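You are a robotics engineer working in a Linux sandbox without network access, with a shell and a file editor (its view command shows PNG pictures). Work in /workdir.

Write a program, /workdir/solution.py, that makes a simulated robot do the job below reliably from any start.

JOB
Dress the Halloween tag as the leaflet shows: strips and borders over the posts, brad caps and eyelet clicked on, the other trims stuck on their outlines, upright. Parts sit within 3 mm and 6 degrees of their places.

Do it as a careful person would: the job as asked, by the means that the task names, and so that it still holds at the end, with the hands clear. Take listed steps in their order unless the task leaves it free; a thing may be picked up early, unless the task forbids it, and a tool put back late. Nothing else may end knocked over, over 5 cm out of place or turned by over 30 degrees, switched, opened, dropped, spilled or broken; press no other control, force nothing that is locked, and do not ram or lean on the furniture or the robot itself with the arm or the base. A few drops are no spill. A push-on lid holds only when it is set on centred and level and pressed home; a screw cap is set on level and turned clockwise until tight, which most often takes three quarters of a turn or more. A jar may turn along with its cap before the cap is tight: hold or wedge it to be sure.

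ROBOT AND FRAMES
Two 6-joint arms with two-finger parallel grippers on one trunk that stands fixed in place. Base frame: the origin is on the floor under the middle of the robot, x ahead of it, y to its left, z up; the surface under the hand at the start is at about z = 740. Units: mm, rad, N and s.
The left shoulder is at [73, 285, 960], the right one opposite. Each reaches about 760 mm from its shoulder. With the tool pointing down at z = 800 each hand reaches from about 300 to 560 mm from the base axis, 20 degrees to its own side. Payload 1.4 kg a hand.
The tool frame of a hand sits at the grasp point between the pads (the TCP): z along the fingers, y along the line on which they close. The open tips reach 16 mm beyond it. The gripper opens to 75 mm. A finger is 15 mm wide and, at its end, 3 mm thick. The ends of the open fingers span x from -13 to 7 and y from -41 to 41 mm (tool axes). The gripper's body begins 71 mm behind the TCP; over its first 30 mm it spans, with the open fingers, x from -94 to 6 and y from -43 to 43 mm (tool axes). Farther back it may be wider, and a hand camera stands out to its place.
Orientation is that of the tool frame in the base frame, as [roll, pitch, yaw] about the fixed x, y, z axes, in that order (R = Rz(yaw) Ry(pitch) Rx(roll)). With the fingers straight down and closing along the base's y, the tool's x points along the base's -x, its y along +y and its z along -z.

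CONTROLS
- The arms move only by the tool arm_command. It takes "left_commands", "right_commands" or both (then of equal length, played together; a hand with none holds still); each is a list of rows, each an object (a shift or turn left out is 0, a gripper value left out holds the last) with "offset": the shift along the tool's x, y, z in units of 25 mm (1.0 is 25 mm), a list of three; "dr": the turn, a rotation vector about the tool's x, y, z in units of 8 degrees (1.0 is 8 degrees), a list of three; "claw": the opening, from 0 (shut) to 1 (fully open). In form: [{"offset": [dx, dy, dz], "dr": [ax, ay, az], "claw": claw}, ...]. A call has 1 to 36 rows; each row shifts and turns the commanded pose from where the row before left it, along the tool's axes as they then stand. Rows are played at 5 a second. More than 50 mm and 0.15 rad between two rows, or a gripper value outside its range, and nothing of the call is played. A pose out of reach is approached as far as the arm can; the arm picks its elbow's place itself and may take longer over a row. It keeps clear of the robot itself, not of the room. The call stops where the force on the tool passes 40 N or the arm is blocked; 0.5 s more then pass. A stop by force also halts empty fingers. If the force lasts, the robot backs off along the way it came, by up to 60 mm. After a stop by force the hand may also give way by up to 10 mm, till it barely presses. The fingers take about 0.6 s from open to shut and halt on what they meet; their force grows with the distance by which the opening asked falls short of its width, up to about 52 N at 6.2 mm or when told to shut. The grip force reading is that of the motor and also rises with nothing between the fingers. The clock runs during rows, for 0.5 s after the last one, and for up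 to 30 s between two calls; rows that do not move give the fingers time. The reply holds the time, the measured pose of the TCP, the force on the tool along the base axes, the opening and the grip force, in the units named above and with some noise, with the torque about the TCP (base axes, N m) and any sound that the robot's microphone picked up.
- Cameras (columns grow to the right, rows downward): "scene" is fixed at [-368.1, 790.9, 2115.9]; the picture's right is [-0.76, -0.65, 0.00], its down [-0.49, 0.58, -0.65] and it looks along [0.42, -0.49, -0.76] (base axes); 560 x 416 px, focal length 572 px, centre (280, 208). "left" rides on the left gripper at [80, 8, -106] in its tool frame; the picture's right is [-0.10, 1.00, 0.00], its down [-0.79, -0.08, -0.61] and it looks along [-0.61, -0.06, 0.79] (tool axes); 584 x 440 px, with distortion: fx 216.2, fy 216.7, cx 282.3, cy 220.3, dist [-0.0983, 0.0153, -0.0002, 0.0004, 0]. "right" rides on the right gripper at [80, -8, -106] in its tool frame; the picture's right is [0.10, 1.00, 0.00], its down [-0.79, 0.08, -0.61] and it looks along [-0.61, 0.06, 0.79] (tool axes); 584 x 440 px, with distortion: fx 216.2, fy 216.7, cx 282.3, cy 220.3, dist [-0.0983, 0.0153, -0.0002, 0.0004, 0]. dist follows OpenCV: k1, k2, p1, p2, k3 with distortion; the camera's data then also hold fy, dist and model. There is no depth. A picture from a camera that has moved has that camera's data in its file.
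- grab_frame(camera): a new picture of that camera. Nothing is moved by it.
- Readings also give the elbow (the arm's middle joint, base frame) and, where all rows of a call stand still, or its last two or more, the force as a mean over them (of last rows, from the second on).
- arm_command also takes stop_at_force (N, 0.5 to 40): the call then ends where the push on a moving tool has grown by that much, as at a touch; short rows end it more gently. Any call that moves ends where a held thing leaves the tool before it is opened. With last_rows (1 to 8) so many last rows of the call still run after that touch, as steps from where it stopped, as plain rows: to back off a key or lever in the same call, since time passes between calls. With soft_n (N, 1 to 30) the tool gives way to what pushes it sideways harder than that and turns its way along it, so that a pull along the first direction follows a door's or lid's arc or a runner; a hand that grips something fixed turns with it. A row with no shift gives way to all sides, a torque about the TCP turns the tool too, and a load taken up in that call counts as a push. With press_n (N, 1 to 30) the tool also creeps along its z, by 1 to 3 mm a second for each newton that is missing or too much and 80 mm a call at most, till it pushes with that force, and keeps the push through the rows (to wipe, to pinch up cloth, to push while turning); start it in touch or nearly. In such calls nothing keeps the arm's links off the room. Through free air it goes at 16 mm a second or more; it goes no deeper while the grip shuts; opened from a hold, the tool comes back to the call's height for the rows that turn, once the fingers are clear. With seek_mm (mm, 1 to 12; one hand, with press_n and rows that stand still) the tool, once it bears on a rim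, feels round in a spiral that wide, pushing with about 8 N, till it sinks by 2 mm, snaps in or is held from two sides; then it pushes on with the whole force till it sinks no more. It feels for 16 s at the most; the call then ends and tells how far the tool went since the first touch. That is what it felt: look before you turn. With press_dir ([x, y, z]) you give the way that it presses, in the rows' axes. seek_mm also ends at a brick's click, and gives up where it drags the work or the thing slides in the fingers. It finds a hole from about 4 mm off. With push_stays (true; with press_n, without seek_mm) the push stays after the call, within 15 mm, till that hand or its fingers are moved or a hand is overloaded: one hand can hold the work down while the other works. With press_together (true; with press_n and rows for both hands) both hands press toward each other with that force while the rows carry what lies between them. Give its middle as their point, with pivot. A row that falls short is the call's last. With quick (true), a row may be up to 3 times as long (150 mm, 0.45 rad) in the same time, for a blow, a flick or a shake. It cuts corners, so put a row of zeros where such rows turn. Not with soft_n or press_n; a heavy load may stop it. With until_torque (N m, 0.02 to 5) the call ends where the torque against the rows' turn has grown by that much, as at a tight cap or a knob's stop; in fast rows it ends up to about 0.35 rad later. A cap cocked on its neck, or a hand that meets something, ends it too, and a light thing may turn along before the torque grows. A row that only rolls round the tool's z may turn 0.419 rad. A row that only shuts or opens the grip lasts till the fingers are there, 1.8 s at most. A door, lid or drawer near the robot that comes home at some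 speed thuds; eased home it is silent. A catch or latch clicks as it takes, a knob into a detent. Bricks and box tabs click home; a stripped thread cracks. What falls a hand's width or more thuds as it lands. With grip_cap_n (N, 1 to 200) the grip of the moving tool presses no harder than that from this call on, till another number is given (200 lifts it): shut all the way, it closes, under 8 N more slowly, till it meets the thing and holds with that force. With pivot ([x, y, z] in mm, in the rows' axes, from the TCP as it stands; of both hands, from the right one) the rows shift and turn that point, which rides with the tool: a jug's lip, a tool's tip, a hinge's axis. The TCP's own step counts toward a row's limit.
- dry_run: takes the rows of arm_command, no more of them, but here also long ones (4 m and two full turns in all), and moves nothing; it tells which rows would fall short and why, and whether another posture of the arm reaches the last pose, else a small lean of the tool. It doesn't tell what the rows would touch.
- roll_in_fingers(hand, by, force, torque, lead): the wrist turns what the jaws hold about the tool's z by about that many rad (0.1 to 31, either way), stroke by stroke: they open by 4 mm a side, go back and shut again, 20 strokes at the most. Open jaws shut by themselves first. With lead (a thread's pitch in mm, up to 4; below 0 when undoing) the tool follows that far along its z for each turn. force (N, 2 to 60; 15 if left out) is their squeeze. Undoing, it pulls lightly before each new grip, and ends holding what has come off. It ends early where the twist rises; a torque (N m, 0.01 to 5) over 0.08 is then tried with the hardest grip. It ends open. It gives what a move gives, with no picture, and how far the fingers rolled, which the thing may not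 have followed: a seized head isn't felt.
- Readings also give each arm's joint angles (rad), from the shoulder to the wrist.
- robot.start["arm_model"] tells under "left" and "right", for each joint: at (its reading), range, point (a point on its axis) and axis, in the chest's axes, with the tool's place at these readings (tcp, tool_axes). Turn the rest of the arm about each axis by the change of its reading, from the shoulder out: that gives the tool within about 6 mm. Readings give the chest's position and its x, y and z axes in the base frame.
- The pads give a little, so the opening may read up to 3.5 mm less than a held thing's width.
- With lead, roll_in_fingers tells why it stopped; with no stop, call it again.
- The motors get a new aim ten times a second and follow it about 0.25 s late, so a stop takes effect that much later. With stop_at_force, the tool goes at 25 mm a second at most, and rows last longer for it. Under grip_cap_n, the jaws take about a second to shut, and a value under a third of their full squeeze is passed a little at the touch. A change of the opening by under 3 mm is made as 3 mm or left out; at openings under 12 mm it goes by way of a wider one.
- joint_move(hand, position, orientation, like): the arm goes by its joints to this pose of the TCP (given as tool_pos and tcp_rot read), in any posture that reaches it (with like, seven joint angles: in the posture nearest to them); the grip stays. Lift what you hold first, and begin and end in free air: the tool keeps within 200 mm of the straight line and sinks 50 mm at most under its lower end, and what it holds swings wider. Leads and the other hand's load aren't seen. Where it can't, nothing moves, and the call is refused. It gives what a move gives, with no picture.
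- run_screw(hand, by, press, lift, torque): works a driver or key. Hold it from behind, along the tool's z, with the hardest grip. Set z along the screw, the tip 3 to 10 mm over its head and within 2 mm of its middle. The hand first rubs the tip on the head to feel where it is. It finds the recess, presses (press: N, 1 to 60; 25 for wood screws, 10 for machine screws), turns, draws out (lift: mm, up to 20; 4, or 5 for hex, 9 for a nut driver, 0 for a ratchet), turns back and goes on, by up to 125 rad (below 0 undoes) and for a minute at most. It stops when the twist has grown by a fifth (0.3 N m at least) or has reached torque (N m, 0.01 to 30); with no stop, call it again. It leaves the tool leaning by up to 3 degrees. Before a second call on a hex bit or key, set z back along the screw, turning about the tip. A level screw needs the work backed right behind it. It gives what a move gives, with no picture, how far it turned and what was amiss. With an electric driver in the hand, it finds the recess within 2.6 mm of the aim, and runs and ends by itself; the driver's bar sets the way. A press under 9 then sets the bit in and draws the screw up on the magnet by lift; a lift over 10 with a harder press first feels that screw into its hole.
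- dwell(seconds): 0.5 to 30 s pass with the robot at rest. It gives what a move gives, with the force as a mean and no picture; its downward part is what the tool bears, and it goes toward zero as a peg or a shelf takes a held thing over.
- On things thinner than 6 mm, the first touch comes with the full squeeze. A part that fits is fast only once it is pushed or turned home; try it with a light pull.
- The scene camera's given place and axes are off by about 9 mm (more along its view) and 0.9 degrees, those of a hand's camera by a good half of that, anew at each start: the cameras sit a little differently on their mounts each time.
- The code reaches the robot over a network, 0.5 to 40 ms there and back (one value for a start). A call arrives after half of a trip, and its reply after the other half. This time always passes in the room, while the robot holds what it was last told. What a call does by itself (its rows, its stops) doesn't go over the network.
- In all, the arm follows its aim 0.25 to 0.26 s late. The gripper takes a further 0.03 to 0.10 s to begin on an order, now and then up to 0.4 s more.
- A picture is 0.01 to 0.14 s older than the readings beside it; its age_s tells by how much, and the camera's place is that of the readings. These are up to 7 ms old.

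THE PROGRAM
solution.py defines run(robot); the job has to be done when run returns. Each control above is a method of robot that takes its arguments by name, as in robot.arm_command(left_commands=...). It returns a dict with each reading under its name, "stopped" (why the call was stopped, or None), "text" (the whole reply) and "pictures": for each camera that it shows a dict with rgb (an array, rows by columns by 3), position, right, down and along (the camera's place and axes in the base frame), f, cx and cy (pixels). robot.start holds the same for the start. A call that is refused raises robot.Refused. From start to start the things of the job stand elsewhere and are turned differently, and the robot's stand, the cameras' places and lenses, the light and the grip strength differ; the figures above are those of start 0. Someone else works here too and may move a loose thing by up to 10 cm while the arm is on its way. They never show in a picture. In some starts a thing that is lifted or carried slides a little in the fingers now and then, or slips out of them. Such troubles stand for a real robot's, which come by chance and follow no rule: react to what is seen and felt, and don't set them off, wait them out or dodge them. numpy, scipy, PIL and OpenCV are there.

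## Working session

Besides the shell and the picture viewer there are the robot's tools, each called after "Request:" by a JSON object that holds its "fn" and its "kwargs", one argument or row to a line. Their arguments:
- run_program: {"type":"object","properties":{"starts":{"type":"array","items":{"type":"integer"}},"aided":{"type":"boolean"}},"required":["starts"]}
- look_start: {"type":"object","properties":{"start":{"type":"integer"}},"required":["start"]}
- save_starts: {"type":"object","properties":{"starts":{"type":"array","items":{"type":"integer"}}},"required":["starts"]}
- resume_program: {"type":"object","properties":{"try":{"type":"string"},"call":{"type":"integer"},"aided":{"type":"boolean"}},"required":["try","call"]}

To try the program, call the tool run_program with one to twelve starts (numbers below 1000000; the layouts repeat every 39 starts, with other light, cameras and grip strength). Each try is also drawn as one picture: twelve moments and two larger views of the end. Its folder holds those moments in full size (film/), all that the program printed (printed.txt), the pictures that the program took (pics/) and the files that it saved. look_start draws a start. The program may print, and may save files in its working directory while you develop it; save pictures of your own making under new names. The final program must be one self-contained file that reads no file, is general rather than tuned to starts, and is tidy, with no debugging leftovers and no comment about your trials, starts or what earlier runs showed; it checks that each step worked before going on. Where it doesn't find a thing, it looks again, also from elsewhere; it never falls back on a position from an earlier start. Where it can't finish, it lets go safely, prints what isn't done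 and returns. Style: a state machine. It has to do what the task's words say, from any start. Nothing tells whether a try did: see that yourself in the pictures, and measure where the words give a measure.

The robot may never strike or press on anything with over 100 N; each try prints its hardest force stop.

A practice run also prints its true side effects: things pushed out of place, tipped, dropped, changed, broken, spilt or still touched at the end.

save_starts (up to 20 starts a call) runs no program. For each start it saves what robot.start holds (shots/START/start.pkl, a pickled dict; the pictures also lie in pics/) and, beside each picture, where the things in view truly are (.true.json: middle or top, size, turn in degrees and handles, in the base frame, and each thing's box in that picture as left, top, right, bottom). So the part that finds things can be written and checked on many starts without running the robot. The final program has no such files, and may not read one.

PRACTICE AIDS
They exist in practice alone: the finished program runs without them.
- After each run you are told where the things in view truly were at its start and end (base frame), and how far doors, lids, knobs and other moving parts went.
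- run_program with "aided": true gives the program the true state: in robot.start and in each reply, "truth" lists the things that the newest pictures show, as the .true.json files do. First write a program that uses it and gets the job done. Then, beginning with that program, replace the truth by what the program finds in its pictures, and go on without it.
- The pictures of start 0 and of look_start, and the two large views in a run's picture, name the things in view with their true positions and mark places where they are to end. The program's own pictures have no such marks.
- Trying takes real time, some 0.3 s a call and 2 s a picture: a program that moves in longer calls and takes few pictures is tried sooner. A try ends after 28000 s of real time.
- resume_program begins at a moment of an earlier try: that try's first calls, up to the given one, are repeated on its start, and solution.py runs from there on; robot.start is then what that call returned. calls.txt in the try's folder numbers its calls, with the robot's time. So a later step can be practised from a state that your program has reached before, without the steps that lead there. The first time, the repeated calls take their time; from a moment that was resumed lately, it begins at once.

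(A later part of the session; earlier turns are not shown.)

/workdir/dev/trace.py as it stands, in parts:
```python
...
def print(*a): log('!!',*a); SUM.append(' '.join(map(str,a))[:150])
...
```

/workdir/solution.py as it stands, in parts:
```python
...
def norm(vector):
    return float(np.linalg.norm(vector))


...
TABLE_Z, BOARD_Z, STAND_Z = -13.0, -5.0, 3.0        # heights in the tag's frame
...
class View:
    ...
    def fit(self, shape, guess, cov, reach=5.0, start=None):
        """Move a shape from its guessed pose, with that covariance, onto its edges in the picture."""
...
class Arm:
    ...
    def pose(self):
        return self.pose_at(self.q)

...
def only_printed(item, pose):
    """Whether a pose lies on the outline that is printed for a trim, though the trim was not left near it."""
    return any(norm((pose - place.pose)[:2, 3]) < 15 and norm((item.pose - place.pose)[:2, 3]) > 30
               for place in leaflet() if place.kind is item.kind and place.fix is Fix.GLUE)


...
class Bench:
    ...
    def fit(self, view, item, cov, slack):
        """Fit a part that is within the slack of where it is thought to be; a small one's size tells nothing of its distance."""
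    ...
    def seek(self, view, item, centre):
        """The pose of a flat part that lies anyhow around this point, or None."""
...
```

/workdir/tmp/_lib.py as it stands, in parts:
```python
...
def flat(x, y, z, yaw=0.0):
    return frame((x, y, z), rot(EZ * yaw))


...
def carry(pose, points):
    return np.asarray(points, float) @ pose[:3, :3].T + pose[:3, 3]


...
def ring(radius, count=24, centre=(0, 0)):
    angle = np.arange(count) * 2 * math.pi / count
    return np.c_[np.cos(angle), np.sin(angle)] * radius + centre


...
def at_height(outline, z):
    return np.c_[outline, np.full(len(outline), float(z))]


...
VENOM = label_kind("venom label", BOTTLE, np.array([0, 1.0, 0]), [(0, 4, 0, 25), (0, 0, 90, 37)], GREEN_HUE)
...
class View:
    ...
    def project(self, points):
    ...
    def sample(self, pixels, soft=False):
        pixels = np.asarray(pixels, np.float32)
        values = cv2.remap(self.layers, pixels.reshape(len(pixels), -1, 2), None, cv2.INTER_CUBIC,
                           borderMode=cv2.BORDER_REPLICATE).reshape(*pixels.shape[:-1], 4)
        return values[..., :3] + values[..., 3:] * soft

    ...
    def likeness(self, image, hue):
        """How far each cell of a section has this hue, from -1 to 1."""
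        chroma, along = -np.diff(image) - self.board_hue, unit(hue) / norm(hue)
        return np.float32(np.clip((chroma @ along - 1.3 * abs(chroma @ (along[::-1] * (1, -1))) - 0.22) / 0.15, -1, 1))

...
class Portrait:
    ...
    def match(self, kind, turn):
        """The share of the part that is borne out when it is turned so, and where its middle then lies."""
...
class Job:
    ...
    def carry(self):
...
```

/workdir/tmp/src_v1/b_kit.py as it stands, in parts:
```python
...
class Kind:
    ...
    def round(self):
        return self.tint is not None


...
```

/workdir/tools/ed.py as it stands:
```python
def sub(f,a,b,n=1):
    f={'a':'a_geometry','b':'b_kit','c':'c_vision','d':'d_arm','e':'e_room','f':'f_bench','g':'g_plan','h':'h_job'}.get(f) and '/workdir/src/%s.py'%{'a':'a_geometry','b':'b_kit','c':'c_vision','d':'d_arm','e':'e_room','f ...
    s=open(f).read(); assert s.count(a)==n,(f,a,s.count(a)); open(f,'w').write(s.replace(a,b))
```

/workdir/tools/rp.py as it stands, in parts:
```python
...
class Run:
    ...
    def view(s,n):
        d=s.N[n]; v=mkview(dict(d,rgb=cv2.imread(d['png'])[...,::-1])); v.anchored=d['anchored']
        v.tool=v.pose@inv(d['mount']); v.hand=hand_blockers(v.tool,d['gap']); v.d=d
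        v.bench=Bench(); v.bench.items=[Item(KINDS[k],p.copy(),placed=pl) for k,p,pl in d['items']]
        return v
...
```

```bash
cd /workdir/tools && cat > t6.py <<'EOF'
from rp import *
import re,os
from multiprocessing import Pool
def green(v,pose):
    px=v.project(carry(pose,at_height(ring(8,16),VENOM.height)))
    return round(float((v.likeness(np.log(np.maximum(v.sample(px),0)+12),VENOM.hue)>-0.5).mean()),2)
def one(d):
    R=Run(os.path.basename(d)); n=None; T=[]; F=[]; done=False
    for l in open(d+'/trace.txt'):
        m=re.match(r'\s+look #(\d+)',l); n=int(m.group(1)) if m else n
        if 'confirm True venom' in l:
            v=R.view(n); i=[k for k,x in enumerate(R.V) if x['n']==n][0]
            p=[p for k,p,_ in R.V[i+1]['items'] if k=='venom label']
            if p: T.append(green(v,p[0]))
            done=True
        if 'fault poison' in l and not done:
            v=R.view(n); F+=[green(v,flat(-20,-20.5,0)),green(v,flat(86,-189,3))]
    return T,F
with Pool(6) as P: r=P.map(one,sorted(glob.glob('/workdir/runs/05[12]_*')))
print('label',sorted(sum((a for a,b in r),[]))); print('empty outline / stand',sorted(sum((b for a,b in r),[]))[-12:],len(sum((b for a,b in r),[])))
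EOF
timeout 60 python t6.py
```

```text
label [0.75, 0.94, 0.94, 0.94, 0.94, 0.94, 0.94, 0.94, 0.94, 0.94, 0.94, 0.94, 0.94, 0.94, 0.94, 0.94, 0.94, 0.94, 0.94, 0.94, 0.94, 1.0, 1.0, 1.0, 1.0, 1.0, 1.0, 1.0, 1.0, 1.0]
empty outline / stand [0.0, 0.0, 0.0, 0.0, 0.0, 0.0, 0.0, 0.0, 0.0, 0.0, 0.0, 0.0] 154
```

```bash
cd /workdir && cat > tmp/e.py <<'EOF'
from ed import sub
sub('c','''    def patches(self, known):
''','''    def has_hue(self, points, hue):
        """Whether a fair share of these points show this hue."""
        return (self.likeness(np.log(np.maximum(self.sample(self.project(points)), 0) + 12), hue) > -0.5).mean() > 0.3

    def patches(self, known):
''')
sub('f','''def only_printed(item, pose):
    """Whether a pose lies on the outline that is printed for a trim, though the trim was not left near it."""
''','''def look_alike(view, item, pose):
    """Whether a fit only has a trim's shape: it lacks the colour, or is the printed outline, far from where the trim was."""
    if item.kind is VENOM and not view.has_hue(carry(pose, at_height(ring(8, 16), VENOM.height)), VENOM.hue):
        return True
''')
sub('f','not only_printed(item, fit.pose)','not look_alike(view, item, fit.pose)')
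EOF
PYTHONPATH=tools python tmp/e.py && cat src/*.py > solution.py && diff tmp/solution_054.py solution.py; cd tools && cat > t7.py <<'EOF'
from rp import *
import re,os
from multiprocessing import Pool
def one(d):
    R=Run(os.path.basename(d)); n=None; good=bad=0; ph=[]; done=False
    for l in open(d+'/trace.txt'):
        m=re.match(r'\s+look #(\d+)',l); n=int(m.group(1)) if m else n
        m=re.match(r'\s+confirm True (venom label|poison label|bat|cat picture) \[([^\]]*)\]',l)
        if m:
            v=R.view(n); it=[i for i in v.bench.items if i.kind.name==m.group(1)][0]; p=v.bench.seek(v,it,it.pose[:3,3])
            ok=p is not None and norm(p[:3,3]-np.array(m.group(2).split(),float))<1; good+=ok; bad+=not ok; done|='venom' in l
        if 'fault poison' in l and not done and not ph:
            v=R.view(n); it=[i for i in v.bench.items if i.kind is VENOM][0]; it.pose=flat(-30,-130,BOARD_Z)
            p=v.bench.seek(v,it,it.pose[:3,3]); ph.append(None if p is None else p[:3,3].round())
    return d[-3:],int(good),bad,ph
with Pool(6) as P: print(*P.map(one,sorted(glob.glob('/workdir/runs/052_*'))),sep='\n')
EOF
timeout 60 python t7.py
```

```text
652a653,656
>     def has_hue(self, points, hue):
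>         """Whether a fair share of these points show this hue."""
>         return (self.likeness(np.log(np.maximum(self.sample(self.project(points)), 0) + 12), hue) > -0.5).mean() > 0.3
> 
1213a1218,1225
> def look_alike(view, item, pose):
>     """Whether a fit only has a trim's shape: it lacks the colour, or is the printed outline, far from where the trim was."""
>     if item.kind is VENOM and not view.has_hue(carry(pose, at_height(ring(8, 16), VENOM.height)), VENOM.hue):
>         return True
>     return any(norm((pose - place.pose)[:2, 3]) < 15 and norm((item.pose - place.pose)[:2, 3]) > 30
>                for place in leaflet() if place.kind is item.kind and place.fix is Fix.GLUE)
> 
> 
1371c1383
<                 if fit.sure and fit.pose[:3, 2] @ unit(eye - fit.pose[:3, 3]) > EDGE_ON:
---
>                 if fit.sure and fit.pose[:3, 2] @ unit(eye - fit.pose[:3, 3]) > EDGE_ON and not look_alike(view, item, fit.pose):
('665', 4, 0, [None])
('667', 6, 0, [None])
('671', 4, 0, [None])
('677', 4, 0, [None])
('679', 8, 0, [None])
('680', 4, 0, [None])
('685', 4, 0, [None])
('686', 6, 0, [None])
('688', 8, 0, [None])
('692', 4, 0, [None])
('696', 4, 0, [None])
('698', 7, 0, [None])
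```

Request:
{"fn": "run_program", "kwargs": {
  "starts": [702,735,736,740]
}}

```text
start 702: the program ran to its end; ended at 778 s after 608 calls; force stops 0; side effects: none; picture: runs/055_start702/film.png
truly, at the start (base frame, mm): glitter strip middle [390.0, 90.0, 757.0], turned -90.0 degrees; glitter strip middle [390.0, -120.0, 757.0], turned -90.0 degrees; pumpkin border middle [490.0, 215.0, 757.0], turned -90.0 degrees; bone border middle [425.0, 215.0, 757.0], turned -90.0 degrees; cat picture middle [350.0, 215.0, 759.0], turned -90.0 degrees; poison label middle [485.0, -205.0, 760.0], turned -90.0 degrees; venom label middle [485.0, -285.0, 760.0], turned -90.0 degrees; paper rosette middle [383.0, -196.0, 755.0], turned -39.0 degrees; paper rosette middle [352.0, -312.0, 755.0], turned -60.0 degrees; paper rosette middle [395.0, -284.0, 755.0], turned -73.0 degrees; chipboard bat middle [266.0, 215.0, 760.0], turned -90.0 degrees; brad cap middle [284.0, -222.0, 754.0], turned 178.0 degrees; brad cap middle [287.0, -164.0, 754.0], turned 36.0 degrees; brad cap middle [333.0, -174.0, 754.0], turned 35.0 degrees; brad cap middle [313.0, -414.0, 746.0], turned 134.0 degrees; tufted eyelet middle [256.0, -314.0, 757.0], turned -168.0 degrees
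truly, at the end (base frame, mm): glitter strip middle [378.0, 36.0, 754.0], turned -90.0 degrees; glitter strip middle [379.0, -64.0, 754.0], turned -90.0 degrees; pumpkin border middle [291.0, -14.0, 757.0], turned -90.0 degrees; bone border middle [467.0, -14.0, 757.0], turned -90.0 degrees; cat picture middle [423.0, -15.0, 755.0], turned -90.0 degrees; poison label middle [370.0, 6.0, 757.0], turned -90.0 degrees; venom label middle [370.0, -35.0, 756.0], turned -90.0 degrees; paper rosette middle [330.0, 13.0, 760.0], turned 22.0 degrees; paper rosette middle [331.0, -15.0, 760.0], turned 15.0 degrees; paper rosette middle [332.0, -43.0, 760.0], turned 47.0 degrees; chipboard bat middle [439.0, -25.0, 762.0], turned -90.0 degrees; brad cap middle [290.0, 35.0, 765.0], turned -137.0 degrees; brad cap middle [466.0, -64.0, 765.0], turned 98.0 degrees; brad cap middle [466.0, 36.0, 765.0], turned 65.0 degrees; brad cap middle [290.0, -65.0, 765.0], turned -165.0 degrees; tufted eyelet middle [494.0, -14.0, 764.0], turned -150.0 degrees
The tag is dressed.

start 735: the program ran to its end; ended at 789 s after 612 calls; force stops 0; side effects: none; picture: runs/055_start735/film.png
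truly, at the start (base frame, mm): glitter strip middle [390.0, 90.0, 757.0], turned -90.0 degrees; glitter strip middle [390.0, -120.0, 757.0], turned -90.0 degrees; pumpkin border middle [490.0, 215.0, 757.0], turned -90.0 degrees; bone border middle [425.0, 215.0, 757.0], turned -90.0 degrees; cat picture middle [350.0, 215.0, 759.0], turned -90.0 degrees; poison label middle [485.0, -205.0, 760.0], turned -90.0 degrees; venom label middle [485.0, -285.0, 760.0], turned -90.0 degrees; paper rosette middle [406.0, -141.0, 755.0], turned -27.0 degrees; paper rosette middle [394.0, -268.0, 755.0], turned 173.0 degrees; paper rosette middle [410.0, -305.0, 763.0], turned -90.0 degrees; chipboard bat middle [266.0, 215.0, 760.0], turned -90.0 degrees; brad cap middle [516.0, -129.0, 754.0], turned -19.0 degrees; brad cap middle [492.0, -393.0, 746.0], turned -159.0 degrees; brad cap middle [238.0, -85.0, 754.0], turned 81.0 degrees; brad cap middle [282.0, -377.0, 746.0], turned 87.0 degrees; tufted eyelet middle [221.0, -367.0, 749.0], turned -180.0 degrees
truly, at the end (base frame, mm): glitter strip middle [378.0, 35.0, 754.0], turned -90.0 degrees; glitter strip middle [377.0, -65.0, 754.0], turned -90.0 degrees; pumpkin border middle [290.0, -15.0, 757.0], turned -90.0 degrees; bone border middle [465.0, -15.0, 757.0], turned -90.0 degrees; cat picture middle [422.0, -15.0, 755.0], turned -90.0 degrees; poison label middle [369.0, 5.0, 756.0], turned -90.0 degrees; venom label middle [369.0, -35.0, 756.0], turned -90.0 degrees; paper rosette middle [330.0, 12.0, 760.0], turned 2.0 degrees; paper rosette middle [330.0, -16.0, 760.0], turned -158.0 degrees; paper rosette middle [330.0, -43.0, 760.0], turned 0.0 degrees; chipboard bat middle [438.0, -25.0, 761.0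], turned -91.0 degrees; brad cap middle [465.0, 35.0, 765.0], turned -65.0 degrees; brad cap middle [289.0, -65.0, 765.0], turned -99.0 degrees; brad cap middle [465.0, -65.0, 765.0], turned -22.0 degrees; brad cap middle [289.0, 35.0, 765.0], turned 174.0 degrees; tufted eyelet middle [493.0, -15.0, 764.0], turned -91.0 degrees
Setback in approach: the right hand has no way there
Setback in approach: the right hand has no way there
Setback in approach: the right hand has no way there
The tag is dressed.

start 736: the program ran to its end; ended at 827 s after 651 calls; force stops 0; side effects: none; picture: runs/055_start736/film.png
truly, at the start (base frame, mm): glitter strip middle [440.0, 140.0, 757.0], turned -90.0 degrees; glitter strip middle [440.0, -70.0, 757.0], turned -90.0 degrees; pumpkin border middle [540.0, 265.0, 757.0], turned -90.0 degrees; bone border middle [475.0, 265.0, 757.0], turned -90.0 degrees; cat picture middle [400.0, 265.0, 759.0], turned -90.0 degrees; poison label middle [535.0, -155.0, 760.0], turned -90.0 degrees; venom label middle [535.0, -235.0, 760.0], turned -90.0 degrees; paper rosette middle [457.0, -88.0, 758.0], turned -113.0 degrees; paper rosette middle [408.0, -242.0, 755.0], turned -93.0 degrees; paper rosette middle [422.0, -196.0, 755.0], turned 153.0 degrees; chipboard bat middle [316.0, 265.0, 760.0], turned -90.0 degrees; brad cap middle [316.0, 127.0, 754.0], turned 167.0 degrees; brad cap middle [311.0, -367.0, 746.0], turned 109.0 degrees; brad cap middle [332.0, -129.0, 754.0], turned -174.0 degrees; brad cap middle [530.0, -314.0, 746.0], turned 47.0 degrees; tufted eyelet middle [605.0, -251.0, 749.0], turned 6.0 degrees
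truly, at the end (base frame, mm): glitter strip middle [427.0, 85.0, 754.0], turned -90.0 degrees; glitter strip middle [427.0, -15.0, 754.0], turned -90.0 degrees; pumpkin border middle [340.0, 35.0, 757.0], turned -90.0 degrees; bone border middle [515.0, 35.0, 757.0], turned -90.0 degrees; cat picture middle [472.0, 35.0, 755.0], turned -90.0 degrees; poison label middle [420.0, 55.0, 756.0], turned -90.0 degrees; venom label middle [419.0, 15.0, 756.0], turned -90.0 degrees; paper rosette middle [380.0, 62.0, 760.0], turned -154.0 degrees; paper rosette middle [381.0, 36.0, 760.0], turned -48.0 degrees; paper rosette middle [381.0, 7.0, 760.0], turned -133.0 degrees; chipboard bat middle [487.0, 26.0, 761.0], turned -90.0 degrees; brad cap middle [515.0, 85.0, 765.0], turned 169.0 degrees; brad cap middle [340.0, -15.0, 765.0], turned 169.0 degrees; brad cap middle [516.0, -15.0, 765.0], turned -172.0 degrees; brad cap middle [339.0, 85.0, 765.0], turned 107.0 degrees; tufted eyelet middle [544.0, 35.0, 764.0], turned 120.0 degrees
The eyelet has not clicked; taking it anew where it stands.
The tag is dressed.

start 740: the program ran to its end; ended at 892 s after 690 calls; force stops 0; side effects: none; picture: runs/055_start740/film.png
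truly, at the start (base frame, mm): glitter strip middle [440.0, 190.0, 757.0], turned -90.0 degrees; glitter strip middle [440.0, -20.0, 757.0], turned -90.0 degrees; pumpkin border middle [540.0, 315.0, 757.0], turned -90.0 degrees; bone border middle [475.0, 315.0, 757.0], turned -90.0 degrees; cat picture middle [400.0, 315.0, 759.0], turned -90.0 degrees; poison label middle [535.0, -105.0, 760.0], turned -90.0 degrees; venom label middle [535.0, -185.0, 760.0], turned -90.0 degrees; paper rosette middle [404.0, -99.0, 755.0], turned -122.0 degrees; paper rosette middle [460.0, -145.0, 763.0], turned -90.0 degrees; paper rosette middle [430.0, -200.0, 755.0], turned 171.0 degrees; chipboard bat middle [316.0, 315.0, 760.0], turned -90.0 degrees; brad cap middle [246.0, -57.0, 746.0], turned 103.0 degrees; brad cap middle [290.0, -85.0, 754.0], turned 37.0 degrees; brad cap middle [580.0, -211.0, 754.0], turned -158.0 degrees; brad cap middle [287.0, -169.0, 754.0], turned 6.0 degrees; tufted eyelet middle [277.0, 106.0, 757.0], turned -33.0 degrees
truly, at the end (base frame, mm): glitter strip middle [427.0, 135.0, 754.0], turned -90.0 degrees; glitter strip middle [428.0, 35.0, 754.0], turned -90.0 degrees; pumpkin border middle [340.0, 85.0, 757.0], turned -90.0 degrees; bone border middle [515.0, 85.0, 757.0], turned -90.0 degrees; cat picture middle [473.0, 85.0, 755.0], turned -90.0 degrees; poison label middle [419.0, 105.0, 757.0], turned -89.0 degrees; venom label middle [419.0, 64.0, 756.0], turned -90.0 degrees; paper rosette middle [380.0, 112.0, 760.0], turned -92.0 degrees; paper rosette middle [381.0, 83.0, 760.0], turned -29.0 degrees; paper rosette middle [381.0, 57.0, 760.0], turned -129.0 degrees; chipboard bat middle [488.0, 76.0, 761.0], turned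 -90.0 degrees; brad cap middle [340.0, 134.0, 765.0], turned 76.0 degrees; brad cap middle [516.0, 135.0, 765.0], turned 179.0 degrees; brad cap middle [516.0, 35.0, 765.0], turned -133.0 degrees; brad cap middle [340.0, 34.0, 765.0], turned 23.0 degrees; tufted eyelet middle [544.0, 85.0, 764.0], turned -149.0 degrees
The eyelet has not clicked; taking it anew where it stands.
The tag is dressed.
```

```bash
cd /workdir; cmp solution.py runs/055_start702/solution.py && echo "same as last run"; for n in 692 696 698; do echo "== $n"; cut -c1-130 runs/052_start$n/printed.txt; done
```

```text
same as last run
== 692
The tag is dressed.
calls 675 sim 849 real 2252 cpu 30 tries [1, 1, 1, 1, 1, 1, 1, 1, 1, 1, 1, 1, 1, 1, 1, 2]
== 696
Setback in approach: the right hand has no way there x3
The tag is dressed.
calls 584 sim 750 real 1414 cpu 28 tries [1, 1, 1, 1, 1, 1, 1, 1, 1, 1, 1, 1, 1, 1, 1, 5]
== 698
Setback in carry: the poison label sits badly in the fingers
The eyelet has not clicked; taking it anew where it stands.
The tag is dressed.
calls 832 sim 1065 real 3136 cpu 37 tries [1, 1, 1, 1, 1, 1, 3, 2, 2, 1, 3, 1, 1, 1, 1, 3]
```

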